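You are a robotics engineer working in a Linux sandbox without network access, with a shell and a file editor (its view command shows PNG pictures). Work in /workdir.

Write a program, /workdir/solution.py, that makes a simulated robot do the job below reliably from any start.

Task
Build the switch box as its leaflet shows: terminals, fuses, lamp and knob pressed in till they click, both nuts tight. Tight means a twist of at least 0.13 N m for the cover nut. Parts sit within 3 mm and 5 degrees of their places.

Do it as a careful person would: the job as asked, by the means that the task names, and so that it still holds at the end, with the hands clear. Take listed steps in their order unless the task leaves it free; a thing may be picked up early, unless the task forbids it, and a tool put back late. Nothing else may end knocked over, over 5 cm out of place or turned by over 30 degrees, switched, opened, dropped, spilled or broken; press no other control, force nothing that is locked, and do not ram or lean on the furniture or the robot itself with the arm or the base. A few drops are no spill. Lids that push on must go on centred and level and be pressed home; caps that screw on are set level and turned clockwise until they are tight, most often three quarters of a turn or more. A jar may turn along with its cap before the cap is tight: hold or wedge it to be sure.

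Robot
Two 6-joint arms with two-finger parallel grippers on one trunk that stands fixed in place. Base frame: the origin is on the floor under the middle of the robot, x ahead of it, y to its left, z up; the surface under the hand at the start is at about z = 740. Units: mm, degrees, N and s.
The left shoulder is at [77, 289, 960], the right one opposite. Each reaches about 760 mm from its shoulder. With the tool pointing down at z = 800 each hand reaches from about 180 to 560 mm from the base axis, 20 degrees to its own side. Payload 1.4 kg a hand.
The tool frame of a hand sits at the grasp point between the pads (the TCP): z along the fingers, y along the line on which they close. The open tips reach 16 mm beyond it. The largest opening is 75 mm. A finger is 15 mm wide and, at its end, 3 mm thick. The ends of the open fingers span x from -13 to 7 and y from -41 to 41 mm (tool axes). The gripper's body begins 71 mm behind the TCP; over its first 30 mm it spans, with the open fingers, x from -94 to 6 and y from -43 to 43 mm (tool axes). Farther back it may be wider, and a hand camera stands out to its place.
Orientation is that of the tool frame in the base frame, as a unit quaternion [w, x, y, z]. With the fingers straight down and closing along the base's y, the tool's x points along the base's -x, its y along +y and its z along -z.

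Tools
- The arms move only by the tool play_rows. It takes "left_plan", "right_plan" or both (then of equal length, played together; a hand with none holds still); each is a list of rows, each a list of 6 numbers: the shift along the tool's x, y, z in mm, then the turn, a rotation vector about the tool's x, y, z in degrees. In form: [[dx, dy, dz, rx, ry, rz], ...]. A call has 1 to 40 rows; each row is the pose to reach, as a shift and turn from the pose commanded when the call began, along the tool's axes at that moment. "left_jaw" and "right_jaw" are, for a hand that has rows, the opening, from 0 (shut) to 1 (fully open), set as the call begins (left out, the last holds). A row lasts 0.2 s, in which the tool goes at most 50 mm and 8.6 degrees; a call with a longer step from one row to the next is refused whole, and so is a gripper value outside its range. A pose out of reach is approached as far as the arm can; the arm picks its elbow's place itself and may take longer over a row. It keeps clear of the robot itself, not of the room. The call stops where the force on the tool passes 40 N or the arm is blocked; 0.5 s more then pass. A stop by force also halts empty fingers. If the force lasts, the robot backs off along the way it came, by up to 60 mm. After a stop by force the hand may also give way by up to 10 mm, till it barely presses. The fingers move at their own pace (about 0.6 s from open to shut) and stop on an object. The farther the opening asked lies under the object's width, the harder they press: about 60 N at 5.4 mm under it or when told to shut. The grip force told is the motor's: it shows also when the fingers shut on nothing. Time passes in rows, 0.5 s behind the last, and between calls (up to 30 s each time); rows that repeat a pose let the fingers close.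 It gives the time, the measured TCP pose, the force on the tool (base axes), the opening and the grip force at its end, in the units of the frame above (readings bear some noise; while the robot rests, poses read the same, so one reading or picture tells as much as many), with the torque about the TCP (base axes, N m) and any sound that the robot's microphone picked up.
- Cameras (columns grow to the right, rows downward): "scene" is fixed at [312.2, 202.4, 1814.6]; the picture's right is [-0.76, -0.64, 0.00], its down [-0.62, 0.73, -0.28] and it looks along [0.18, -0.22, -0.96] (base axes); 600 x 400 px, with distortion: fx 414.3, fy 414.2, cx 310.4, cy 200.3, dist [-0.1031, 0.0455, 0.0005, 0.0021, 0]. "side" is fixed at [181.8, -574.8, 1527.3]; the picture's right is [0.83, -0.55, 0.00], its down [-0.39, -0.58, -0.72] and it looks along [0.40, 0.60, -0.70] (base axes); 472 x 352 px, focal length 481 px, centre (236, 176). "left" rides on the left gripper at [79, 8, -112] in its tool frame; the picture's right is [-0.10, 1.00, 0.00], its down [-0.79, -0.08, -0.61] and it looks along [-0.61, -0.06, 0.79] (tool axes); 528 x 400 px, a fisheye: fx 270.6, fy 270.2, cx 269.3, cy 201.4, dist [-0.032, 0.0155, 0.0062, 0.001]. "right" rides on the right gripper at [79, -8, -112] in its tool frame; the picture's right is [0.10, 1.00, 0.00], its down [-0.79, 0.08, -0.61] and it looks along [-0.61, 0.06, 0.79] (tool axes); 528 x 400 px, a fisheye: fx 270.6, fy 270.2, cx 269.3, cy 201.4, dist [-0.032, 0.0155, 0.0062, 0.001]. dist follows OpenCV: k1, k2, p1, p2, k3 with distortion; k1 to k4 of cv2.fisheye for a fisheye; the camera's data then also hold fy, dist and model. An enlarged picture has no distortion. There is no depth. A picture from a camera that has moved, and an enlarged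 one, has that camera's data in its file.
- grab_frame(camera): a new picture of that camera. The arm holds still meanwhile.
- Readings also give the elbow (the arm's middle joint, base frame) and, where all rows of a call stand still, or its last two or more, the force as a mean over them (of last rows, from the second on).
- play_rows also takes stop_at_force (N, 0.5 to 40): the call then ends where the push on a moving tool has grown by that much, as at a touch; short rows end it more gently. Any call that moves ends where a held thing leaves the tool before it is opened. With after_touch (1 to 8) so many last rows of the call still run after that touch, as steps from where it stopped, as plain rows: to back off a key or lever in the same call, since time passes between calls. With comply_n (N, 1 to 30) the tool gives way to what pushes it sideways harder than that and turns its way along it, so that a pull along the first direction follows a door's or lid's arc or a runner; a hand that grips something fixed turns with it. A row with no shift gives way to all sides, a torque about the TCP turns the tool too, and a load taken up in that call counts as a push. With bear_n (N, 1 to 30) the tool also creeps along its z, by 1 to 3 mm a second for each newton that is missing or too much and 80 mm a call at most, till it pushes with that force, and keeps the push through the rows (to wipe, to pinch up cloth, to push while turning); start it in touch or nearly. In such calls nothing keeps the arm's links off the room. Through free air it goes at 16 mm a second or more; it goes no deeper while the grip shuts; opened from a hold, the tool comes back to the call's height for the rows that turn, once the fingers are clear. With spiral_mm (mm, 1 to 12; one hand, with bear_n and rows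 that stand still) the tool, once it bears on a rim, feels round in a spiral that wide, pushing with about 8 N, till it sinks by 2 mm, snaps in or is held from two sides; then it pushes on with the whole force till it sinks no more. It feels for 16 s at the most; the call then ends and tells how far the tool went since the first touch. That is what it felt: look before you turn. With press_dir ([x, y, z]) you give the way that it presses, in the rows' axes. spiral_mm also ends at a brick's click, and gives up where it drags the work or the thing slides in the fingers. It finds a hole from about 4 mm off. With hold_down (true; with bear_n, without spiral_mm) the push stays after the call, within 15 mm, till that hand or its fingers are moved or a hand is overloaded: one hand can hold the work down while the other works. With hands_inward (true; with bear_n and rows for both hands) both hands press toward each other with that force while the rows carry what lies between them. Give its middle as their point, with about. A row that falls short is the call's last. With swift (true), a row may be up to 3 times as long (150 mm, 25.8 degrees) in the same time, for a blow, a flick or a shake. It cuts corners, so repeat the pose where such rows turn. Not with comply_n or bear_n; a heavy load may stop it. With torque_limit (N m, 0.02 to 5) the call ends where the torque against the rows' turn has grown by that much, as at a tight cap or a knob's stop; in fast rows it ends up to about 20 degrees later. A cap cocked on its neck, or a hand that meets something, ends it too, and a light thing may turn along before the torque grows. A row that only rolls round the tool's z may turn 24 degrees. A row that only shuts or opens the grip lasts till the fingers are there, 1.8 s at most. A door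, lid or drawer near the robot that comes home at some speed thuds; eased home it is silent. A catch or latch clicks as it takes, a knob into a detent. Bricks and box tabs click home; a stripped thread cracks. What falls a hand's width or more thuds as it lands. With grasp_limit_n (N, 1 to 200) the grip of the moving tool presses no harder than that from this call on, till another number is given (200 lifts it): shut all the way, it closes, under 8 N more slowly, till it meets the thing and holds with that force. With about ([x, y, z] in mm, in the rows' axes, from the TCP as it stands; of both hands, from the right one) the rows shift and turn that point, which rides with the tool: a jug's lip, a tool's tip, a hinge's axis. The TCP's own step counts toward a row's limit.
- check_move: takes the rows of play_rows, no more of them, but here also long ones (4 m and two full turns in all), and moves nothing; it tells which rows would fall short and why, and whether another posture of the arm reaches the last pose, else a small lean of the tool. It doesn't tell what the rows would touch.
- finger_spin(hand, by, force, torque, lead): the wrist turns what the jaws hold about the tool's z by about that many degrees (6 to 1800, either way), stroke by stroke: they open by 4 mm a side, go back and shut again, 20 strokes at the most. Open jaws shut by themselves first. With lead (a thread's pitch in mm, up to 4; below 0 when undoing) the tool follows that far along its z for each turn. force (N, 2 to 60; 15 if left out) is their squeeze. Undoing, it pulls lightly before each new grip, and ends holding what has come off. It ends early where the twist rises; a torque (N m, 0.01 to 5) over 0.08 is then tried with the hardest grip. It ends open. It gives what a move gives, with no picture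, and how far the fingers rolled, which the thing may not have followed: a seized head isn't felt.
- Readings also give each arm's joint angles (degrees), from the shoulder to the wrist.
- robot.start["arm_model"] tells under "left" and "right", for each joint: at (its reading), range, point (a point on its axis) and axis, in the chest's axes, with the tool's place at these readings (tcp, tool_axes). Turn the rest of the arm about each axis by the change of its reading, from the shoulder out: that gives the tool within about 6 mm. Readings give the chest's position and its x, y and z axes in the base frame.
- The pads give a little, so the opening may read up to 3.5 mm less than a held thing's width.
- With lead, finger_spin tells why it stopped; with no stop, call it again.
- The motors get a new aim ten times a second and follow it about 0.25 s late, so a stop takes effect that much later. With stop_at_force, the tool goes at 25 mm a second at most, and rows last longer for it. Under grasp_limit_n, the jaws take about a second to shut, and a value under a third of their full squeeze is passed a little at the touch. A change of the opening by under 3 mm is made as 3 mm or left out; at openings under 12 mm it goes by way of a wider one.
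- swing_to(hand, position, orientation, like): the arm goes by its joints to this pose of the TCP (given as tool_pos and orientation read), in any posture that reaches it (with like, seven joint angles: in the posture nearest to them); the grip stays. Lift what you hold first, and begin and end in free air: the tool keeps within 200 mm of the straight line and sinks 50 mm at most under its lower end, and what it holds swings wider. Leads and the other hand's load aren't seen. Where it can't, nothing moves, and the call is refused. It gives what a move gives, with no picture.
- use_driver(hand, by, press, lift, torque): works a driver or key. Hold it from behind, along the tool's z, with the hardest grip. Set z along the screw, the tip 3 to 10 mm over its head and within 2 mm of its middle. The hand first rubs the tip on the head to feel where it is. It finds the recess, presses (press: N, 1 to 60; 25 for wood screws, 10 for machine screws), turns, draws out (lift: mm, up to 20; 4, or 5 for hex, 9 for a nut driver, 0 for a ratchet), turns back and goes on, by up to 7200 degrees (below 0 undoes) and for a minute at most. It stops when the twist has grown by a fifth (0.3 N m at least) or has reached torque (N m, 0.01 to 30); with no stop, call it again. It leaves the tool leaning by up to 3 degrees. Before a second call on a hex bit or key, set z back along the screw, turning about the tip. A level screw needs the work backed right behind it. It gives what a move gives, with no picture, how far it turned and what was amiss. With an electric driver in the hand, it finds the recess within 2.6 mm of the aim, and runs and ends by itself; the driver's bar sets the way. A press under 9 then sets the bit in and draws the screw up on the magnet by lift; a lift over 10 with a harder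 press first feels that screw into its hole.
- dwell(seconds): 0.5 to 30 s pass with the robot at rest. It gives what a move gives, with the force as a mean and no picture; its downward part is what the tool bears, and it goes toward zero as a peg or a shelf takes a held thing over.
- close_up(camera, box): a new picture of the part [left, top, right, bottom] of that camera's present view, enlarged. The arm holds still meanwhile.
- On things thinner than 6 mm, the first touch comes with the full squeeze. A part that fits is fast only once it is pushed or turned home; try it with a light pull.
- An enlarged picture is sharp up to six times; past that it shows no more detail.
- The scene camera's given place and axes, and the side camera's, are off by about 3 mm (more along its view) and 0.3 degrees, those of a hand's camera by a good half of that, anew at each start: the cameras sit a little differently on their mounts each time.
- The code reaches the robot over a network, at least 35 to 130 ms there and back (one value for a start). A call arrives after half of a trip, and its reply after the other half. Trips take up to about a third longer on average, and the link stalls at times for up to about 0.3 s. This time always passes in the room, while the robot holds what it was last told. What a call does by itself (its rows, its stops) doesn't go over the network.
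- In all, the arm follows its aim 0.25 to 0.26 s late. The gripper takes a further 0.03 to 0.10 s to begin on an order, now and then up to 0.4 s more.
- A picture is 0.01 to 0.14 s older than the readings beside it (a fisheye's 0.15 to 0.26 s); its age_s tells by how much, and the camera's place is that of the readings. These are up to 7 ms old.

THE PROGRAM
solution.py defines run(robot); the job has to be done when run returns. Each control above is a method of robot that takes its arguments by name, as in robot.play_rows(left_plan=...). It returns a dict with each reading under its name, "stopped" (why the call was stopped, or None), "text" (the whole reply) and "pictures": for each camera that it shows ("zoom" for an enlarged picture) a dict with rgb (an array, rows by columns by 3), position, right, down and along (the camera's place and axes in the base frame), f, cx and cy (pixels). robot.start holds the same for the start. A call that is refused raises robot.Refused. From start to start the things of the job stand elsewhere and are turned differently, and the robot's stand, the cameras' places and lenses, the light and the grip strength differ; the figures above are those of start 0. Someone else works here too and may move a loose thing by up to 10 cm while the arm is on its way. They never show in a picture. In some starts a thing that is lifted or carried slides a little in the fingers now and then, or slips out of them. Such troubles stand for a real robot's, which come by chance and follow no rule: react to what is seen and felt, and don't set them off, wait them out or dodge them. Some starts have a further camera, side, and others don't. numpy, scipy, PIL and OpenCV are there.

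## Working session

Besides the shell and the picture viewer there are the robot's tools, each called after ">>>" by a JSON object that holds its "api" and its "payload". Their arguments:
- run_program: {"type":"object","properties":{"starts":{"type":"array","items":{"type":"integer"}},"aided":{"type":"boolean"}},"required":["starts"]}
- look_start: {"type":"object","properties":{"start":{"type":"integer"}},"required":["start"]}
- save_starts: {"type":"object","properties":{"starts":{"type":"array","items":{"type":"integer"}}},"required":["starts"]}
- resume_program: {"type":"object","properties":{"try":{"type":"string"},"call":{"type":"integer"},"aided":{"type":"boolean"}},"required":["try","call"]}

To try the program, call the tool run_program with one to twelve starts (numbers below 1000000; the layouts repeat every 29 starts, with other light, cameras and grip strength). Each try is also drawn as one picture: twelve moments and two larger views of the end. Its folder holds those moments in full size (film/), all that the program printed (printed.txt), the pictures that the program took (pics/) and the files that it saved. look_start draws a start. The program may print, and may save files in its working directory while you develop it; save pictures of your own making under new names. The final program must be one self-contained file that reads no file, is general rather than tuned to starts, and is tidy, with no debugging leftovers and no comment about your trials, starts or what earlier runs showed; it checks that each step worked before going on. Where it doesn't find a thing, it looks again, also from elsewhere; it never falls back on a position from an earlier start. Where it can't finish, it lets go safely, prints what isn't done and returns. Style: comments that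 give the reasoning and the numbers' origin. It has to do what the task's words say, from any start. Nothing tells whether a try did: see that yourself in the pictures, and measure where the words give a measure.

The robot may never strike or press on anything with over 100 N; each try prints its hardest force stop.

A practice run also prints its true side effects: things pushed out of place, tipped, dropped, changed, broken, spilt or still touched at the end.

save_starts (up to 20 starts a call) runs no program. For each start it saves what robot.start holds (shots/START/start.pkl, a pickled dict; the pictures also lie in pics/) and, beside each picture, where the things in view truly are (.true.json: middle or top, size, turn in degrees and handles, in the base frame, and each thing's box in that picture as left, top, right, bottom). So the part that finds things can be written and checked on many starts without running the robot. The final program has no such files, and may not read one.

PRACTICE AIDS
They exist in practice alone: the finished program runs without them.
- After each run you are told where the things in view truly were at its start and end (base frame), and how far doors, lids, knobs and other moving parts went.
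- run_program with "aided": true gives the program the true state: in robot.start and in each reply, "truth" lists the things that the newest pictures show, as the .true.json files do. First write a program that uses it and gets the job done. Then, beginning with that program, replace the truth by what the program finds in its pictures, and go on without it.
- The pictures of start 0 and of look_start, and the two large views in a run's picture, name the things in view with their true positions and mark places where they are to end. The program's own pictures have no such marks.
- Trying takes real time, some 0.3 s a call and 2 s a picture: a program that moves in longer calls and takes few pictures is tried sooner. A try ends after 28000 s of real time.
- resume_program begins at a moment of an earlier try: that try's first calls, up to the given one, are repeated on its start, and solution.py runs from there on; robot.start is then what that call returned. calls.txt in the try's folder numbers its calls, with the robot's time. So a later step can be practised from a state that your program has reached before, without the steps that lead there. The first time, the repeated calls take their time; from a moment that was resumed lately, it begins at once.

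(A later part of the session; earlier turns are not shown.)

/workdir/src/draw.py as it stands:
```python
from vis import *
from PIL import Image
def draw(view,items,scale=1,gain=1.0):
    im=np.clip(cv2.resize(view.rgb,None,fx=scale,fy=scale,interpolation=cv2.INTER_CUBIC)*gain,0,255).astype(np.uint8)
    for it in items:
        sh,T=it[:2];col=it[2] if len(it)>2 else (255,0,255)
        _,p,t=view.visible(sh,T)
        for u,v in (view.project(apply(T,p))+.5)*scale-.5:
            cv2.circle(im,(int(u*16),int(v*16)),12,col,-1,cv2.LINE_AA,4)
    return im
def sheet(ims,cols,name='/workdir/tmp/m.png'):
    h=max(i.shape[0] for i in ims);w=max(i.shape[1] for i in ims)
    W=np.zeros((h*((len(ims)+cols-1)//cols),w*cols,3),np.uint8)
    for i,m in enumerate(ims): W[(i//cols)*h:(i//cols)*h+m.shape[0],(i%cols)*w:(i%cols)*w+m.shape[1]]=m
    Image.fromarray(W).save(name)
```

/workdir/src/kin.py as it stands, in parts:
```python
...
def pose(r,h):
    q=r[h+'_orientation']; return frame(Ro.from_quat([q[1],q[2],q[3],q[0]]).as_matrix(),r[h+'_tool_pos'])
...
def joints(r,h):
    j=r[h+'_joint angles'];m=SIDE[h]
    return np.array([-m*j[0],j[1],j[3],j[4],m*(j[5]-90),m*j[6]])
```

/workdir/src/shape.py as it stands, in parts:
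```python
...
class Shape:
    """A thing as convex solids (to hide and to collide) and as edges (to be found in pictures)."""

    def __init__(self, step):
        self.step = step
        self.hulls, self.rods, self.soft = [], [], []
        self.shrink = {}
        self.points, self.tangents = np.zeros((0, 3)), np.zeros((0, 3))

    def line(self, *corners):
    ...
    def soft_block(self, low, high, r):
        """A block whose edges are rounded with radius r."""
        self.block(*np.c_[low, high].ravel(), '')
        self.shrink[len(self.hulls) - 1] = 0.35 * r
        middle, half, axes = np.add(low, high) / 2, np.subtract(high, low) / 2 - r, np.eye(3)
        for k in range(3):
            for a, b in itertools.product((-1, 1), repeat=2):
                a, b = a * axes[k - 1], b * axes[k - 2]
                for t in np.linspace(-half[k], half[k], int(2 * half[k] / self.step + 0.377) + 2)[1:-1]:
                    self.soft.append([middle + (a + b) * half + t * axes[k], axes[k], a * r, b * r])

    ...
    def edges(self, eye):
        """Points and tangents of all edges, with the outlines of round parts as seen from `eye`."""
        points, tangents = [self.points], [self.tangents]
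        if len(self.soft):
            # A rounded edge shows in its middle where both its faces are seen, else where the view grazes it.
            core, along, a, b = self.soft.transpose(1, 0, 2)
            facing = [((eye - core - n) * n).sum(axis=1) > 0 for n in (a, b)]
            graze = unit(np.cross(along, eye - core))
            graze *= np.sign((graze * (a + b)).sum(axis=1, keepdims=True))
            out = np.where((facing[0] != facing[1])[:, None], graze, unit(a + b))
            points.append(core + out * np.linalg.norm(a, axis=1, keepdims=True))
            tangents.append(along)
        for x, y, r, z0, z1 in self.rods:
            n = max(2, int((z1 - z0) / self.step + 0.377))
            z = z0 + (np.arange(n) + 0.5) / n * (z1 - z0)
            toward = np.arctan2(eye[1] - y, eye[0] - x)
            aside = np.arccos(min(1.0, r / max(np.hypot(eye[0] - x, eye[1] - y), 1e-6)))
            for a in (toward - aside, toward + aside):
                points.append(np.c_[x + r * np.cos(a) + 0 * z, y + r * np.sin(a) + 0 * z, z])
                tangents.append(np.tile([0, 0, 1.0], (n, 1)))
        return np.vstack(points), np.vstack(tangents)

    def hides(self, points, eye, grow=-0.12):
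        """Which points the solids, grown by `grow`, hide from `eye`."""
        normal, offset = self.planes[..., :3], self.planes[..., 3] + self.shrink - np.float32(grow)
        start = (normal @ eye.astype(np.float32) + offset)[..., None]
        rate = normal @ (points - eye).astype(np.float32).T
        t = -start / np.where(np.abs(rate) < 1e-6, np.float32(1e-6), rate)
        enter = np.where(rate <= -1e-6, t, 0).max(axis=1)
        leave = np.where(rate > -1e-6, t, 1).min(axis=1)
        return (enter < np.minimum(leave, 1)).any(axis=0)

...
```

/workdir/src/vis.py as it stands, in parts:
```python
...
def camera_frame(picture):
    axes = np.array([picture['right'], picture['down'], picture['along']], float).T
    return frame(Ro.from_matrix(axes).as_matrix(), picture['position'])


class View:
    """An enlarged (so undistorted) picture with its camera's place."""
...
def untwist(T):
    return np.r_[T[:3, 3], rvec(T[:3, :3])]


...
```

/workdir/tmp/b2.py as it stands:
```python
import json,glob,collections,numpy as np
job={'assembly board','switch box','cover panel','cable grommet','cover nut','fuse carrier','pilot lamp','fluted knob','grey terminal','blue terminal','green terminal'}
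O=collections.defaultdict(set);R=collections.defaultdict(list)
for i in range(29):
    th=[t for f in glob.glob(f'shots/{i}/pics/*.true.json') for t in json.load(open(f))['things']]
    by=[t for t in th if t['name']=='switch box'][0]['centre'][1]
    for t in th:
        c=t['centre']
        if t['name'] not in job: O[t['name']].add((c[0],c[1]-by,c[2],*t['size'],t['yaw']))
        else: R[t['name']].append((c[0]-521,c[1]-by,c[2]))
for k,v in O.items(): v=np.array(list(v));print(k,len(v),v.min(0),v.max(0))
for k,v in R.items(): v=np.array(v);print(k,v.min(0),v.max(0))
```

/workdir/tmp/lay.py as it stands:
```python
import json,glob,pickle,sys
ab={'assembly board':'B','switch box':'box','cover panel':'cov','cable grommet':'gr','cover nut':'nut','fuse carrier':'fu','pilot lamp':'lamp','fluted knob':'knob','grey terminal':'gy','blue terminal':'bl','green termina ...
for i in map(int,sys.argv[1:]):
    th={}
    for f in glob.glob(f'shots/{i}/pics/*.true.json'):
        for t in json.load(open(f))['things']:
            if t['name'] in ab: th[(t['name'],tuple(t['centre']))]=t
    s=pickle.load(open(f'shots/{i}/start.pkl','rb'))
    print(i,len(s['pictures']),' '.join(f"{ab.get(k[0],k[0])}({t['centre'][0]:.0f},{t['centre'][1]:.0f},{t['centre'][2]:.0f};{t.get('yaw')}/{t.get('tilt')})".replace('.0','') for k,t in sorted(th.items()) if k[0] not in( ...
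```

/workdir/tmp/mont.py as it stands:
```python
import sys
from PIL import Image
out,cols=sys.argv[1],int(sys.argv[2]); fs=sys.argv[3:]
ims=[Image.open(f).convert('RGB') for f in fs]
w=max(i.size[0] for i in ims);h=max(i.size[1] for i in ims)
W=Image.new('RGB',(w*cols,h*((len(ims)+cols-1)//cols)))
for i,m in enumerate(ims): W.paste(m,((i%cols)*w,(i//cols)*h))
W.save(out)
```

View /workdir/tmp/m.png

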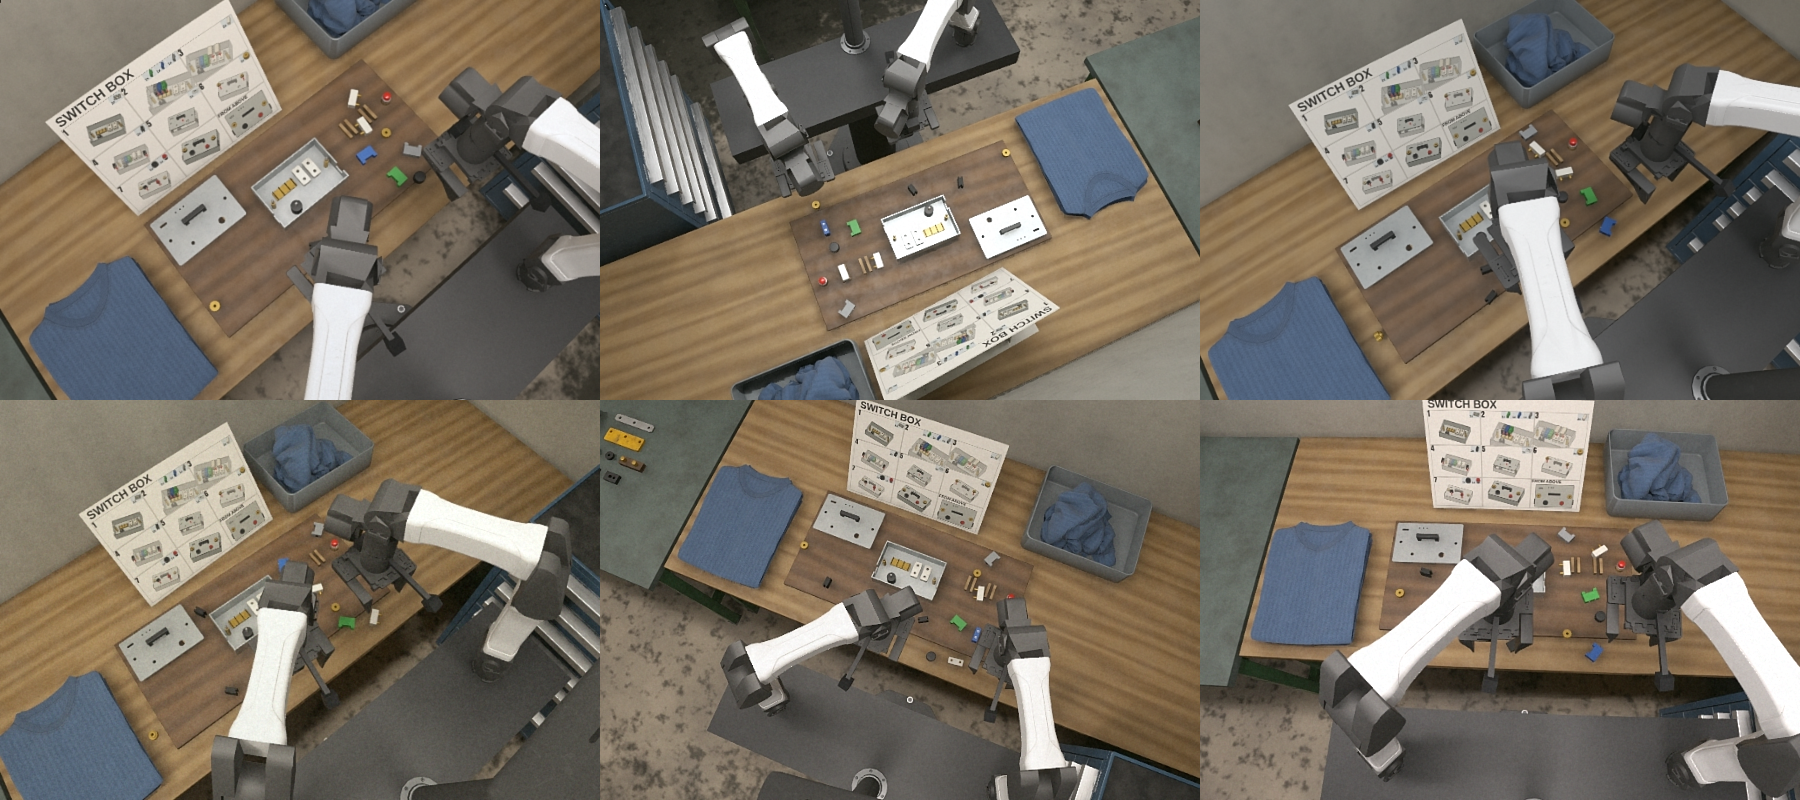

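```bash
cd /workdir && sed -i "s/if t\['name'\] not in job:/if 'size' not in t: print(i,t)\n        elif t['name'] not in job:/" tmp/b2.py && python3 tmp/b2.py | cut -c1-250 | tail -22; python3 tmp/lay.py $(seq 0 28) | cut -c1-330
```

```text
14 {'name': 'top tool cabinet drawer', 'centre': [-100.0, -617.0, 872.0], 'handles': [[-100.0, -454.0, 912.0]], 'moves': 'slides', 'axis': [0.0, 1.0, 0.0], 'now': 0.0, 'shut_open': [0.0, 375.0], 'box': [0, 289, 20, 302]}
14 {'name': 'top tool cabinet drawer', 'centre': [-100.0, -617.0, 872.0], 'handles': [[-100.0, -454.0, 912.0]], 'moves': 'slides', 'axis': [0.0, 1.0, 0.0], 'now': 0.0, 'shut_open': [0.0, 375.0], 'box': [539, 107, 628, 208]}
14 {'name': 'top tool cabinet drawer', 'centre': [-100.0, -617.0, 872.0], 'handles': [[-100.0, -454.0, 912.0]], 'moves': 'slides', 'axis': [0.0, 1.0, 0.0], 'now': 0.0, 'shut_open': [0.0, 375.0], 'box': [217, -104, 320, 61]}
14 {'name': 'top tool cabinet drawer', 'centre': [-100.0, -617.0, 872.0], 'handles': [[-100.0, -454.0, 912.0]], 'moves': 'slides', 'axis': [0.0, 1.0, 0.0], 'now': 0.0, 'shut_open': [0.0, 375.0]}
18 {'name': 'top tool cabinet drawer', 'centre': [-100.0, -617.0, 872.0], 'handles': [[-100.0, -454.0, 912.0]], 'moves': 'slides', 'axis': [0.0, 1.0, 0.0], 'now': 0.0, 'shut_open': [0.0, 375.0], 'box': [218, 347, 229, 352]}
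18 {'name': 'top tool cabinet drawer', 'centre': [-100.0, -617.0, 872.0], 'handles': [[-100.0, -454.0, 912.0]], 'moves': 'slides', 'axis': [0.0, 1.0, 0.0], 'now': 0.0, 'shut_open': [0.0, 375.0], 'box': [510, 180, 629, 379]}
18 {'name': 'top tool cabinet drawer', 'centre': [-100.0, -617.0, 872.0], 'handles': [[-100.0, -454.0, 912.0]], 'moves': 'slides', 'axis': [0.0, 1.0, 0.0], 'now': 0.0, 'shut_open': [0.0, 375.0], 'box': [205, -105, 290, 75]}
18 {'name': 'top tool cabinet drawer', 'centre': [-100.0, -617.0, 872.0], 'handles': [[-100.0, -454.0, 912.0]], 'moves': 'slides', 'axis': [0.0, 1.0, 0.0], 'now': 0.0, 'shut_open': [0.0, 375.0]}
folded work shirt 4 [489. 526. 749. 286. 372.  20. -91.] [507. 531. 769. 286. 372.  20. -89.]
ear defenders 1 [ 100. -870. 1001.  126.  191.   82.  170.] [ 100. -870. 1001.  126.  191.   82.  170.]
safety goggles 1 [-100. -770.  997.  164.  159.   76. -170.] [-100. -770.  997.  164.  159.   76. -170.]
cable grommet [-186. -128.  746.] [144. 244. 765.]
cover panel [ 85. 225. 776.] [ 85. 225. 776.]
grey terminal [-173. -345.  747.] [ 133. -151.  759.]
blue terminal [-197. -243.  747.] [  96. -143.  766.]
green terminal [-193. -238.  747.] [  84. -140.  759.]
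fuse carrier [-194. -247.  749.] [ 101. -142.  768.]
cover nut [-199. -243.  747.] [ 71. 359. 759.]
pilot lamp [  35. -295.  768.] [  35. -295.  768.]
fluted knob [-199. -236.  748.] [  97. -142.  760.]
switch box [  0.   0. 781.] [  0.   0. 781.]
assembly board [  0.   0. 752.] [  0.   0. 752.]
0 4 bl(438,-164,759;101/90) gr(409,169,765;-68/0) gr(422,-48,765;11/0) nut(327,-132,747;103/0) nut(464,378,759;-103/0) knob(614,-142,760;142/0) fu(516,-104,761;165/90) fu(520,-161,761;-3/90) gn(379,-141,759;58/90) gy(641,-250,759;-117/90) lamp(556,-225,768;90/0) box(521,70,781;-90/0)
1 4 bl(546,-185,759;94/90) gr(487,-108,765;166/0) gr(494,218,765;-111/0) nut(332,-143,747;8/0) nut(463,361,750;178/52) knob(434,-205,760;-173/0) fu(556,-215,768;-90/0) fu(585,-126,761;180/90) gn(422,-142,759;-159/90) gy(640,-177,759;62/90) lamp(556,-275,768;90/0) box(521,20,781;-90/0)
2 4 bl(480,-244,759;-5/90) gr(345,-109,758;-95/29) gr(394,-19,765;154/0) nut(431,230,759;105/0) nut(491,-315,759;90/0) knob(362,-302,760;64/0) fu(538,-283,761;79/90) fu(604,-318,761;-141/90) gn(396,-263,759;-87/90) gy(421,-334,759;127/90) lamp(556,-375,768;90/0) box(521,-80,781;-90/0)
3 4 bl(354,-269,756;-180/72) gr(471,172,765;-2/0) gr(565,-158,765;-100/0) nut(432,271,759;7/0) nut(468,-200,759;168/0) knob(437,-247,760;0/0) fu(556,-265,768;-90/0) fu(610,-203,761;141/90) gn(366,-182,759;146/90) gy(487,-350,759;-125/90) lamp(556,-325,768;90/0) box(521,-30,781;-90/0)
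4 4 bl(332,-158,747;170/90) gr(433,115,765;141/0) gr(484,311,765;-60/0) nut(345,-87,751;86/90) nut(389,342,759;-80/0) knob(381,-160,760;-9/0) fu(491,-138,761;89/90) fu(556,-105,768;-90/0) gn(433,-144,759;75/90) gy(624,-101,759;-156/90) lamp(556,-225,768;90/0) box(521,70,781;-90/0)
5 4 bl(421,-270,766;-90/0) gr(409,-7,765;-76/0) gr(440,126,765;72/0) nut(343,-273,747;-23/0) nut(407,285,759;-71/0) knob(479,-266,760;68/0) fu(556,-265,768;-90/0) fu(559,-173,761;-89/90) gn(448,-197,759;89/90) gy(647,-292,759;33/90) lamp(556,-325,768;90/0) box(521,-30,781;-90/0)
6 4 bl(421,-120,766;-90/0) gr(346,192,758;78/32) gr(405,42,765;-13/0) nut(491,405,759;90/0) nut(499,-122,759;52/0) knob(618,-87,760;63/0) fu(341,-119,755;-168/89) fu(556,-55,768;-90/0) gn(397,-58,759;12/90) gy(652,-164,759;35/90) lamp(556,-175,768;90/0) box(521,120,781;-90/0)
7 4 bl(333,-273,747;-78/90) gr(420,-89,765;88/0) gr(610,-25,765;-106/0) nut(345,-189,747;87/0) nut(449,274,759;-145/0) knob(488,-200,760;90/0) fu(396,-194,761;39/90) fu(603,-259,761;111/90) gn(441,-193,759;-173/90) gy(632,-354,759;170/90) lamp(556,-325,768;90/0) box(521,-30,781;-90/0)
8 4 bl(511,-126,759;-61/90) gr(383,231,765;41/0) gr(634,95,765;-50/0) nut(417,-132,759;-164/0) nut(451,281,759;18/0) knob(329,-138,748;-111/0) fu(373,-182,761;-177/90) fu(556,-215,768;-90/0) gn(328,-192,747;-4/90) gy(626,-233,759;-145/90) lamp(556,-275,768;90/0) box(521,20,781;-90/0)
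9 4 bl(370,-255,759;-180/90) gr(406,-5,765;-62/0) gr(415,149,765;-90/0) nut(371,-180,759;99/0) nut(474,294,759;-53/0) knob(617,-223,760;87/0) fu(330,-172,749;23/90) fu(551,-233,761;-80/90) gn(434,-237,759;-60/90) gy(615,-375,747;91/90) lamp(556,-325,768;90/0) box(521,-30,781;-90/0)
10 4 bl(338,-103,747;40/90) gr(365,220,765;14/0) gr(422,190,765;-15/0) nut(403,-21,759;104/0) nut(444,465,751;-1/90) knob(459,-61,760;97/0) fu(503,-104,761;155/90) fu(600,-89,761;91/90) gn(422,-113,759;-105/90) gy(654,-108,759;179/90) lamp(556,-175,768;90/0) box(521,120,781;-90/0)
11 4 bl(421,-120,766;-90/0) gr(345,150,753;118/0) gr(661,-8,765;-64/0) nut(429,-63,759;-45/0) nut(447,395,759;-27/0) knob(362,-111,760;-46/0) fu(327,-57,749;-67/90) fu(567,-88,761;-82/90) gn(507,-25,759;-178/90) gy(485,-151,759;29/90) lamp(556,-175,768;90/0) box(521,120,781;-90/0)
12 4 bl(498,-232,759;37/90) gr(344,-28,758;-91/27) gr(634,-111,765;175/0) nut(439,-281,759;-163/0) nut(487,184,759;156/0) knob(351,-277,754;-164/35) fu(556,-315,768;-90/0) fu(556,-255,768;-90/0) gn(422,-228,759;179/90) gy(611,-376,759;9/90) lamp(556,-375,768;90/0) box(521,-80,781;-90/0)
13 4 bl(326,-131,747;-39/90) gr(393,314,765;-81/0) gr(512,200,765;-105/0) nut(371,-121,759;-6/0) nut(456,341,759;-177/0) knob(606,-92,760;101/0) fu(510,-86,761;-163/90) fu(541,-134,761;86/90) gn(419,-77,759;-52/90) gy(626,-273,754;-92/93) lamp(556,-225,768;90/0) box(521,70,781;-90/0)
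14 4 bl(409,-110,759;-42/90) gr(503,244,765;-134/0) gr(628,103,765;74/0) nut(436,-38,759;100/0) nut(462,432,759;172/0) knob(461,-86,760;12/0) fu(556,-55,768;-90/0) fu(619,-116,761;162/90) gn(335,-20,747;24/90) gy(356,-196,757;180/101) lamp(556,-175,768;90/0) box(521,120,781;-90/0)
15 4 bl(375,-197,759;69/90) gr(382,218,765;14/0) gr(410,-60,765;-151/0) nut(325,-214,747;-152/0) nut(448,295,759;179/0) knob(489,-200,760;-165/0) fu(556,-215,768;-90/0) fu(604,-134,761;88/90) gn(345,-129,754;-180/99) gy(356,-254,757;180/79) lamp(556,-275,768;90/0) box(521,20,781;-90/0)
16 4 bl(345,-66,754;180/104) gr(346,182,758;82/31) gr(390,130,765;-11/0) nut(420,389,759;87/0) nut(491,-115,759;90/0) knob(492,-31,760;173/0) fu(556,-115,768;-90/0) fu(607,-43,761;59/90) gn(407,-31,759;-147/90) gy(648,-219,756;-90/103) lamp(556,-175,768;90/0) box(521,120,781;-90/0)
17 4 bl(591,-129,759;60/90) gr(393,173,765;-46/0) gr(612,123,765;115/0) nut(410,-159,759;-123/0) nut(424,379,747;-71/180) knob(538,-122,760;164/0) fu(327,-227,749;-141/90) fu(480,-147,761;157/90) gn(360,-155,759;-170/90) gy(627,-273,759;-139/90) lamp(556,-275,768;90/0) box(521,20,781;-90/0)
18 4 bl(341,-43,747;163/90) gr(401,62,765;119/0) gr(466,232,765;90/0) nut(391,408,759;151/0) nut(491,-115,759;90/0) knob(488,-50,760;90/0) fu(422,-74,761;-9/90) fu(605,-104,761;-66/90) gn(353,-118,756;180/113) gy(638,-206,759;-97/90) lamp(556,-175,768;90/0) box(521,120,781;-90/0)
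19 4 bl(506,-172,759;24/90) gr(423,7,765;14/0) gr(465,306,765;140/0) nut(399,337,759;-19/0) nut(427,-102,759;-84/0) knob(488,-100,760;90/0) fu(340,-166,755;-180/79) fu(404,-161,761;165/90) gn(605,-82,759;-16/90) gy(602,-231,759;109/90) lamp(556,-225,768;90/0) box(521,70,781;-90/0)
20 4 bl(481,-150,759;86/90) gr(458,160,765;-61/0) gr(519,230,765;-59/0) nut(404,325,759;-67/0) nut(557,-181,759;-3/0) knob(593,-133,760;92/0) fu(345,-174,756;180/100) fu(478,-219,761;132/90) gn(345,-127,754;-180/91) gy(639,-298,759;-25/90) lamp(556,-275,768;90/0) box(521,20,781;-90/0)
21 4 bl(617,-170,759;178/90) gr(393,119,765;66/0) gr(665,57,765;166/0) nut(396,373,759;-57/0) nut(432,-103,759;155/0) knob(480,-110,760;-133/0) fu(534,-74,761;-66/90) fu(536,-164,768;84/0) gn(378,-109,759;73/90) gy(348,-214,755;-180/102) lamp(556,-225,768;90/0) box(521,70,781;-90/0)
22 4 bl(346,-33,754;-180/79) gr(406,354,765;-129/0) gr(644,187,765;96/0) nut(425,-101,759;138/0) nut(433,449,759;-122/0) knob(486,-106,760;-134/0) fu(431,-37,761;150/90) fu(556,-115,768;-90/0) gn(366,-112,759;176/90) gy(625,-175,759;162/90) lamp(556,-175,768;90/0) box(521,120,781;-90/0)
23 4 bl(402,-68,759;-120/90) gr(399,201,765;-52/0) gr(439,301,765;-79/0) nut(334,-88,747;-25/0) nut(467,413,759;-21/0) knob(480,-116,760;15/0) fu(556,-115,768;-90/0) fu(601,-58,761;-68/90) gn(494,-23,759;160/90) gy(606,-206,759;-45/90) lamp(556,-175,768;90/0) box(521,120,781;-90/0)
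24 4 bl(331,-180,747;136/90) gr(371,-40,765;118/0) gr(397,162,765;-127/0) nut(322,-260,747;72/180) nut(438,292,759;176/0) knob(451,-177,760;-180/0) fu(443,-226,761;91/90) fu(622,-220,761;70/90) gn(511,-192,759;99/90) gy(622,-301,759;133/90) lamp(556,-325,768;90/0) box(521,-30,781;-90/0)
25 4 bl(541,-223,759;-93/90) gr(385,-129,765;142/0) gr(615,20,765;78/0) nut(423,186,759;55/0) nut(491,-315,759;90/0) knob(345,-289,748;81/0) fu(478,-253,761;128/90) fu(619,-238,761;154/90) gn(396,-254,759;12/90) gy(637,-356,759;-47/90) lamp(556,-375,768;90/0) box(521,-80,781;-90/0)
26 4 bl(421,-120,766;-90/0) gr(408,33,765;-151/0) gr(408,327,765;-94/0) nut(487,437,759;-170/0) nut(592,-62,759;174/0) knob(322,-24,748;-104/0) fu(333,-93,754;-173/180) fu(537,-86,761;97/90) gn(436,-62,759;-21/90) gy(650,-88,759;62/90) lamp(556,-175,768;90/0) box(521,120,781;-90/0)
27 4 bl(324,-150,747;-128/90) gr(335,53,746;47/90) gr(517,290,765;-14/0) nut(365,-80,759;-105/0) nut(457,353,759;106/0) knob(415,-166,760;5/0) fu(544,-76,761;89/90) fu(602,-168,761;34/90) gn(471,-142,759;-159/90) gy(645,-81,759;138/90) lamp(556,-225,768;90/0) box(521,70,781;-90/0)
28 4 bl(528,-188,759;99/90) gr(419,164,765;-141/0) gr(429,263,765;-95/0) nut(391,-121,759;47/0) nut(488,341,759;174/0) knob(442,-168,760;157/0) fu(328,-174,749;-153/90) fu(585,-204,761;-151/90) gn(388,-172,759;-146/90) gy(628,-145,759;-120/90) lamp(556,-275,768;90/0) box(521,20,781;-90/0)
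```

```bash
cd /workdir && cat > tmp/b3.py <<'EOF'
from fitlib import *
log,pics=pickle.load(open('runs/008_start1/log.pkl','rb'))
for h in SIDE:
    M=[inv(pose(p['r'],h))@camera_frame(p) for p in pics if p['cam']==h]
    E=np.array([untwist(inv(M[0])@m) for m in M]);print(h,E.std(0),np.mean(M,0).round(4).tolist())
    E=np.array([ik(h,camera_frame(p)@inv(np.mean(M,0)))-joints(p['r'],h) for p in pics if p['cam']==h]);print(np.median(np.abs(E),0))
    E=np.array([ik(h,pose(p['r'],h))-joints(p['r'],h) for p in pics if p['cam']==h]);print(np.median(np.abs(E),0))
for i in (0,1,2,3,30,35):
    s=pickle.load(open(f'shots/{i}/start.pkl','rb'));print(i,[ (inv(pose(s,h))@camera_frame(s['pictures'][h]))[:3,3] for h in SIDE],s['pictures']['left']['f'],s['pictures']['left']['cx'],s['pictures']['left']['rgb'].shape,s['arm_model']['left']['point'][0],s['chest position'], {k:p['rgb'].shape for k,p in s['pictures'].items()},s['pictures']['scene'].get('model'))
print({k:v for k,v in pics[1].items() if k not in('rgb','r','truth','cmd')})
EOF
cd /workdir && PYTHONPATH=tmp python3 tmp/b3.py; python3 tmp/mont.py tmp/m.png 2 runs/008_start1/left_fing.png runs/008_start15/right_fing.png
```

```text
Traceback (most recent call last):
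  File "/workdir/tmp/b3.py", line 1, in <module>
    from fitlib import *
  File "/workdir/tmp/fitlib.py", line 2, in <module>
    from draw import *
  File "/workdir/src/draw.py", line 1, in <module>
    from vis import *
  File "/workdir/src/vis.py", line 1, in <module>
    import cv2
ModuleNotFoundError: No module named 'cv2'
```

View /workdir/tmp/m.png

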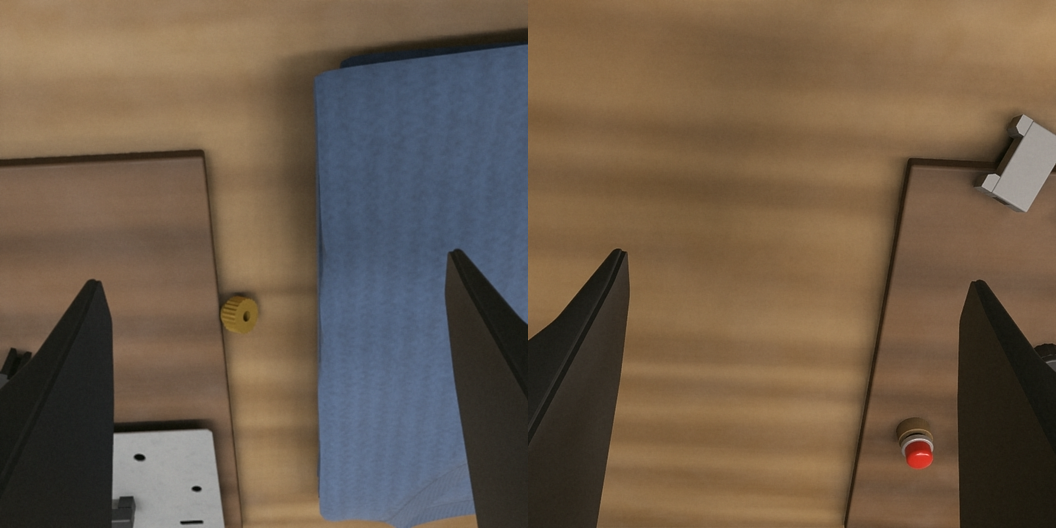

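```bash
cd /workdir && python3 tmp/b3.py
```

```text
left [0.32 0.34 0.46 0.07 0.07 0.06] [[-0.0991, -0.7874, -0.6084, 78.9654], [0.9951, -0.0786, -0.0604, 7.1846], [-0.0002, -0.6114, 0.7913, -112.0123], [0.0, 0.0, 0.0, 1.0]]
[0.05 0.07 0.13 0.07 0.07 0.03]
[0.02 0.06 0.07 0.09 0.06 0.04]
right [0.29 0.53 0.59 0.07 0.06 0.05] [[0.0961, -0.7857, -0.611, 78.5545], [0.9954, 0.0759, 0.0589, -6.5361], [0.0001, -0.6139, 0.7894, -112.6229], [0.0, 0.0, 0.0, 1.0]]
[0.05 0.12 0.19 0.11 0.05 0.05]
[0.04 0.06 0.11 0.11 0.04 0.03]
0 [array([  78.67,    7.98, -111.77]), array([  79.56,   -8.59, -112.92])] 270.6 269.3 (400, 528, 3) [60.0, 300.0, -40.9] [0.2, -0.0, 959.9] {'scene': (400, 600, 3), 'right': (400, 528, 3), 'left': (400, 528, 3), 'side': (352, 472, 3)} radial
1 [array([  79.66,    7.37, -111.92]), array([  79.69,   -6.39, -112.65])] 270.6 269.3 (400, 528, 3) [60.0, 300.0, -40.9] [0.1, 0.1, 960.1] {'scene': (400, 600, 3), 'right': (400, 528, 3), 'left': (400, 528, 3), 'side': (352, 472, 3)} radial
2 [array([  78.22,    7.31, -111.71]), array([  79.41,   -9.35, -113.08])] 270.6 269.3 (400, 528, 3) [60.0, 300.0, -40.9] [0.0, 0.2, 960.0] {'scene': (400, 600, 3), 'right': (400, 528, 3), 'left': (400, 528, 3), 'side': (352, 472, 3)} radial
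3 [array([  79.47,    7.99, -112.  ]), array([  78.91,   -6.49, -112.59])] 270.6 269.3 (400, 528, 3) [60.0, 300.0, -40.9] [-0.0, -0.2, 960.1] {'scene': (400, 600, 3), 'right': (400, 528, 3), 'left': (400, 528, 3), 'side': (352, 472, 3)} radial
30 [array([  78.15,    7.71, -111.85]), array([  78.91,   -9.01, -112.71])] 270.6 269.3 (400, 528, 3) [60.0, 300.0, -40.9] [0.1, -0.1, 959.9] {'scene': (400, 600, 3), 'right': (400, 528, 3), 'left': (400, 528, 3), 'side': (352, 472, 3)} radial
35 [array([  79.37,    7.36, -111.86]), array([  80.08,   -7.38, -112.54])] 270.6 269.3 (400, 528, 3) [60.0, 300.0, -40.9] [-0.1, -0.2, 959.9] {'scene': (400, 600, 3), 'right': (400, 528, 3), 'left': (400, 528, 3), 'side': (352, 472, 3)} radial
{'position': array([411.8,  76.3, 939.5]), 'right': array([0.93, 0.29, 0.23]), 'down': array([-0.  , -0.62,  0.79]), 'along': array([ 0.38, -0.73, -0.57]), 'f': 407.8, 'cx': 94.9, 'cy': 526.3, 'age_s': 0.169, 'cam': 'left', 'name': 'left0_0'}
```

```bash
mkdir -p /workdir/lib && cd /workdir
cat > lib/geometry.py <<'EOF'
import functools
import heapq
import itertools

import cv2
import numpy as np
from scipy.spatial import ConvexHull, cKDTree
from scipy.spatial.transform import Rotation

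# ----------------------------------------------------------------------------------------------------
# Geometry. Poses are 4 x 4 matrices, lengths are in mm and angles in degrees.
# ----------------------------------------------------------------------------------------------------

X, Y, Z = np.eye(3)


def rot(vector):
    """The rotation matrix of a rotation vector."""
    return cv2.Rodrigues(np.radians(np.asarray(vector, float)))[0]


def rvec(R):
    return Rotation.from_matrix(R[:3, :3]).as_rotvec(degrees=True)


def frame(R=np.eye(3), p=(0, 0, 0)):
    T = np.eye(4)
    T[:3, :3], T[:3, 3] = R, p
    return T


def shift(p):
    return frame(p=p)


def turn(vector, about=(0, 0, 0)):
    R = rot(vector)
    return frame(R, about - R @ about)


def inv(T):
    return frame(T[:3, :3].T, -T[:3, :3].T @ T[:3, 3])


def apply(T, points):
    return np.asarray(points, float) @ T[:3, :3].T + T[:3, 3]


def twist(v):
    """A pose from a shift and a rotation vector."""
    return frame(rot(v[3:]), v[:3])


def untwist(T):
    return np.r_[T[:3, 3], rvec(T)]


def norm(v):
    return np.linalg.norm(v, axis=-1)


def unit(v):
    v = np.asarray(v, float)
    return v / np.maximum(norm(v), 1e-9)[..., None]


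def angle(a, b):
    return np.degrees(np.arccos(np.clip(unit(a) @ unit(b), -1, 1)))


def between(A, B, share):
    return frame(A[:3, :3] @ rot(share * rvec(inv(A) @ B)), A[:3, 3] + share * (B - A)[:3, 3])


def rectangle(x0, x1, y0, y1, cut=0.0):
    """The outline of a rectangle, its corners cut off by `cut`."""
    if not cut:
        return [(x0, y0), (x1, y0), (x1, y1), (x0, y1)]
    return [(x0 + cut, y0), (x1 - cut, y0), (x1, y0 + cut), (x1, y1 - cut),
            (x1 - cut, y1), (x0 + cut, y1), (x0, y1 - cut), (x0, y0 + cut)]


# ----------------------------------------------------------------------------------------------------
# Kinematics, with the link lengths of robot.start["arm_model"]. The joints are taken as azimuth,
# shoulder, elbow, wrist pitch, wrist yaw and roll, with the same signs for both arms.
# ----------------------------------------------------------------------------------------------------

SIDE = {'left': 1, 'right': -1}
BASE = {hand: np.array([60.0, 300.0 * side, 960.0]) for hand, side in SIDE.items()}
SHOULDER_OUT, UPPER_ARM, FOREARM, WRIST = 20.0, 264.0, np.array([245.0, 0.0, 60.0]), 74.0
TCP = np.array([44.0, 0.0, 166.3])             # from the wrist's middle, in the tool's axes
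DOWN = np.diag([-1.0, 1.0, -1.0])              # the tool's axes with the fingers straight down
JOINT_LOW = np.array([-100, -60, 18, -88, -88, -118.0])    # the arm model's ranges, cut to the room ahead
JOINT_HIGH = np.array([100, 110, 165, 88, 88, 118.0])


def chain(hand, q):
    """The tool's pose, and a point on each joint's axis with that axis."""
    R = rot(Z * q[0])
    points, axes = [BASE[hand]], [Z]
    for link, bend in ((X * SHOULDER_OUT, q[1]), (Z * UPPER_ARM, q[2] - 90), (FOREARM, q[3] - 90)):
        points.append(points[-1] + R @ link)
        axes.append(R[:, 1])
        R = R @ rot(Y * bend)
    points += [points[-1] - R[:, 2] * WRIST] * 2
    axes.append(R[:, 0])
    R = R @ rot(X * q[4])
    axes.append(R[:, 2])
    R = R @ rot(Z * q[5]) @ DOWN
    return frame(R, points[-1] + R @ TCP), np.array(points), np.array(axes)


def fk(hand, q):
    return chain(hand, q)[0]


def jacobian(hand, q, point=(0, 0, 0)):
    """Shift of a point of the tool and turn of the tool, in the base's axes, for a degree of each joint."""
    T, points, axes = chain(hand, q)
    return np.vstack([np.radians(np.cross(axes, apply(T, point) - points)).T, axes.T])


def ik(hand, T):
    """The joints for one tool pose or an array of them. Out of reach, the elbow comes out straight."""
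    R = T[..., :3, :3]
    wrist = T[..., :3, 3] - R @ TCP - BASE[hand]
    azimuth = np.arctan2(wrist[..., 1], wrist[..., 0])
    c, s = np.cos(azimuth)[..., None], np.sin(azimuth)[..., None]
    R = R @ DOWN
    out, across = c * R[..., 0, :] + s * R[..., 1, :], c * R[..., 1, :] - s * R[..., 0, :]
    pitch = np.arctan2(out[..., 2], R[..., 2, 2])
    x = norm(wrist[..., :2]) - SHOULDER_OUT + WRIST * np.sin(pitch)
    z = wrist[..., 2] + WRIST * np.cos(pitch)
    fore = norm(FOREARM)
    bend = np.arccos(np.clip((x * x + z * z - UPPER_ARM ** 2 - fore ** 2) / (2 * UPPER_ARM * fore), -1, 1))
    shoulder = np.arctan2(x, z) - np.arctan2(fore * np.sin(bend), UPPER_ARM + fore * np.cos(bend))
    elbow = bend + np.arctan2(FOREARM[2], FOREARM[0])
    yaw, roll = np.arcsin(np.clip(-across[..., 2], -1, 1)), np.arctan2(across[..., 0], across[..., 1])
    return np.degrees(np.stack([azimuth, shoulder, elbow, np.pi + pitch - shoulder - elbow, yaw, roll], axis=-1))


def joint_room(q):
    """How far the nearest joint is from its limit. Near straight, 4 degrees of the elbow are worth one."""
    return np.minimum((q - JOINT_LOW) * [1, 1, 0.25, 1, 1, 1], JOINT_HIGH - q).min(axis=-1)


def weight_torques(hand, q):
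    """Rough torques (N m) of the links' weights on the joints; only their pattern matters."""
    T, points, axes = chain(hand, q)
    masses = np.array([0, 1.2, 1.0, 0.45, 0.4, 0.7])
    middles = np.vstack([(points[:5] + points[1:]) / 2, points[5] + T[:3, 2] * 75])
    return np.array([np.cross(masses[j:] @ (middles[j:] - points[j]), -Z * 9.81e-3) @ axes[j] for j in range(6)])
EOF
cat > lib/shapes.py <<'EOF'
from geometry import *

# ----------------------------------------------------------------------------------------------------
# Shapes
# ----------------------------------------------------------------------------------------------------


class Shape:
    """A thing as convex solids (to hide and to collide) and as edges (to be found in pictures)."""

    def __init__(self, step):
        self.step = step
        self.hulls, self.rods, self.soft, self.rounding = [], [], [], {}
        self.points, self.tangents = np.zeros((0, 3)), np.zeros((0, 3))

    def add_edge(self, points, tangents):
        self.points = np.vstack([self.points, points])
        self.tangents = np.vstack([self.tangents, tangents])

    def line(self, *corners):
        for a, b in zip(np.array(corners[:-1], float), np.array(corners[1:], float)):
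            n = max(1, round(norm(b - a) / self.step - 0.13))
            self.add_edge(a + np.outer((np.arange(n) + 0.5) / n, b - a), np.tile(unit(b - a), (n, 1)))

    def circle(self, x, y, z, r):
        a = np.linspace(0, 2 * np.pi, max(12, int(2 * np.pi * r / self.step)), endpoint=False)
        self.add_edge(np.c_[x + r * np.cos(a), y + r * np.sin(a), z + 0 * a], np.c_[-np.sin(a), np.cos(a), 0 * a])

    def prism(self, outline, axis, low, high, edges='lhs'):
        """A convex outline drawn out along an axis, with edges at its (l)ow end, (h)igh end and (s)ides."""
        ends = [np.insert(np.array(outline, float), axis, v, axis=1) for v in (low, high)]
        self.hulls.append(np.vstack(ends))
        for key, ring in zip('lh', ends):
            if key in edges:
                self.line(*ring, ring[0])
        if 's' in edges:
            for a, b in zip(*ends):
                self.line(a, b)

    def block(self, x0, x1, y0, y1, z0, z1, edges='lhs', cut=0.0):
        self.prism(rectangle(x0, x1, y0, y1, cut), 2, z0, z1, edges)

    def soft_block(self, low, high, r):
        """A block whose edges are rounded with radius r."""
        self.block(*np.c_[low, high].ravel(), '')
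        self.rounding[len(self.hulls) - 1] = 0.35 * r
        middle, half, axes = np.add(low, high) / 2, np.subtract(high, low) / 2 - r, np.eye(3)
        for k, a, b in itertools.product(range(3), (-1, 1), (-1, 1)):
            a, b = a * axes[k - 1], b * axes[k - 2]
            for t in np.linspace(-half[k], half[k], round(2 * half[k] / self.step - 0.13) + 2)[1:-1]:
                self.soft.append([middle + (a + b) * half + t * axes[k], axes[k], a * r, b * r])

    def rod(self, x, y, r, z0, z1, edges='lhs'):
        a = np.arange(12) * np.pi / 6
        self.prism(np.c_[x + r * np.cos(a), y + r * np.sin(a)], 2, z0, z1, '')
        for key, z in zip('lh', (z0, z1)):
            if key in edges:
                self.circle(x, y, z, r)
        if 's' in edges:
            self.rods.append((x, y, r, z0, z1))

    def done(self):
        faces = [np.unique(ConvexHull(h).equations.round(5), axis=0) for h in self.hulls]
        most = max(len(f) for f in faces)
        self.planes = np.array([np.vstack([f] + [f[:1]] * (most - len(f))) for f in faces], np.float32)
        self.rounding = np.array([[self.rounding.get(i, 0)] for i in range(len(faces))], np.float32)
        self.corners = np.vstack(self.hulls)
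        self.soft = np.reshape(self.soft, (-1, 4, 3))
        return self

    def edges(self, eye):
        """Points and tangents of all edges, with the outlines of round parts as seen from `eye`."""
        points, tangents = [self.points], [self.tangents]
        if len(self.soft):
            # A rounded edge shows in its middle where both its faces are seen, else where the view grazes it.
            core, along, a, b = self.soft.transpose(1, 0, 2)
            facing = [((eye - core - n) * n).sum(axis=1) > 0 for n in (a, b)]
            graze = unit(np.cross(along, eye - core))
            graze *= np.sign((graze * (a + b)).sum(axis=1, keepdims=True))
            out = np.where((facing[0] != facing[1])[:, None], graze, unit(a + b))
            points.append(core + out * norm(a)[:, None])
            tangents.append(along)
        for x, y, r, z0, z1 in self.rods:
            n = max(2, round((z1 - z0) / self.step - 0.13))
            z = z0 + (np.arange(n) + 0.5) / n * (z1 - z0)
            toward = np.arctan2(eye[1] - y, eye[0] - x)
            aside = np.arccos(r / max(np.hypot(eye[0] - x, eye[1] - y), r))
            for a in (toward - aside, toward + aside):
                points.append(np.c_[x + r * np.cos(a) + 0 * z, y + r * np.sin(a) + 0 * z, z])
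                tangents.append(np.tile(Z, (n, 1)))
        return np.vstack(points), np.vstack(tangents)

    def hides(self, points, eye, grow=-0.12):
        """Which points the solids, grown by `grow`, hide from `eye`."""
        normal, offset = self.planes[..., :3], self.planes[..., 3] + self.rounding - np.float32(grow)
        start = (normal @ eye.astype(np.float32) + offset)[..., None]
        rate = normal @ (points - eye).astype(np.float32).T
        t = -start / np.where(np.abs(rate) < 1e-6, np.float32(1e-6), rate)
        enter = np.where(rate <= -1e-6, t, 0).max(axis=1)
        leave = np.where(rate > -1e-6, t, 1).min(axis=1)
        return (enter < np.minimum(leave, 1)).any(axis=0)

    def distance(self, points):
        """Each point's distance from the nearest solid (below 0 inside; too small off corners)."""
        heights = self.planes[..., :3] @ np.asarray(points, np.float32).T + self.planes[..., 3:]
        return heights.max(axis=1).min(axis=0)

    @functools.cached_property
    def skin(self):
        """Points on the solids' edges, at most 4 mm apart."""
        pairs = [h[list(pair)] for h in self.hulls for face in ConvexHull(h).simplices
                 for pair in itertools.combinations(face, 2)]
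        points = np.vstack([np.linspace(a, b, int(norm(b - a) / 4) + 2) for a, b in pairs])
        return points[np.unique((points / 2).round(), axis=0, return_index=True)[1]]
EOF
python3 - <<'EOF'
import sys;sys.path.insert(0,'/workdir/src');sys.path.insert(0,'/workdir/lib')
import kin,geometry as g,numpy as np,timeit
q=np.array([10,30,80,40,15,-50.])
print(np.abs(kin.fk('left',q)-g.fk('left',q)).max(),g.ik('left',g.fk('left',q)),timeit.timeit(lambda:g.fk('left',q),number=1000),timeit.timeit(lambda:g.weight_torques('left',q),number=1000),g.weight_torques('left',q))
EOF
```

```text
1.1368683772161603e-13 [ 10.  30.  80.  40.  15. -50.] 0.06217272599997159 0.19785824799964757 [ 0.    9.85  5.77  0.73 -0.12 -0.  ]
```

```bash
cd /workdir && cat > tmp/b4.py <<'EOF'
from fitlib import *
def build(p):
    s=Shape(1.0)
    for m in(1,-1):
        y=lambda t:m*(37.45+t)
        s.line((p['hx'],y(p['hy']),-12),(p['xa'],y(p['ty']),p['za']),(p['xb']-1,y(p['ty']),16))
        s.line((6.5,y(p['t0']),14),(6.5,y(p['t1']),0),(6.5,y(p['t2']),-14),(6.5,y(p['t3']),-30))
        s.line((6.5,y(.3),p['zt']),(6.5,y(1.8),p['zt']))
    s.block(0,1,0,1,-200,-199,'')
    return s.done()
par=dict(hx=-32,hy=0,xa=-5.5,ty=0,za=16,xb=6.5,t0=2.6,t1=5,t2=8.5,t3=14,zt=16)
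G=[]
for run in('008_start1','008_start15'):
    for p in pickle.load(open(f'runs/{run}/log.pkl','rb'))[1]:
        if 'fing' in p['name']: G.append([[View(p)],pose(p['r'],p['cam'])])
T0=[g[1].copy() for g in G]
for g in G: g[1]=fit(g[0],build(par),g[1],[2,2,2,.2,.2,.2],(10,6,4,2.5,1.5))[0]
print([untwist(inv(a)@g[1]) for a,g in zip(T0,G)])
sheet([draw(g[0][0],[(build(par),g[1])],2,2.)[400:1056] for g in G[:2]],1)
EOF
python3 tmp/b4.py
```

```text
[array([-0.  ,  1.65, -1.81, -0.08, -0.01,  0.05]), array([ 1.83,  2.03, -3.33, -0.07,  0.03,  0.03]), array([-0.88, -0.61, -0.34,  0.07,  0.02, -0.05]), array([-2.22,  2.52, -2.07, -0.08,  0.01,  0.03])]
```

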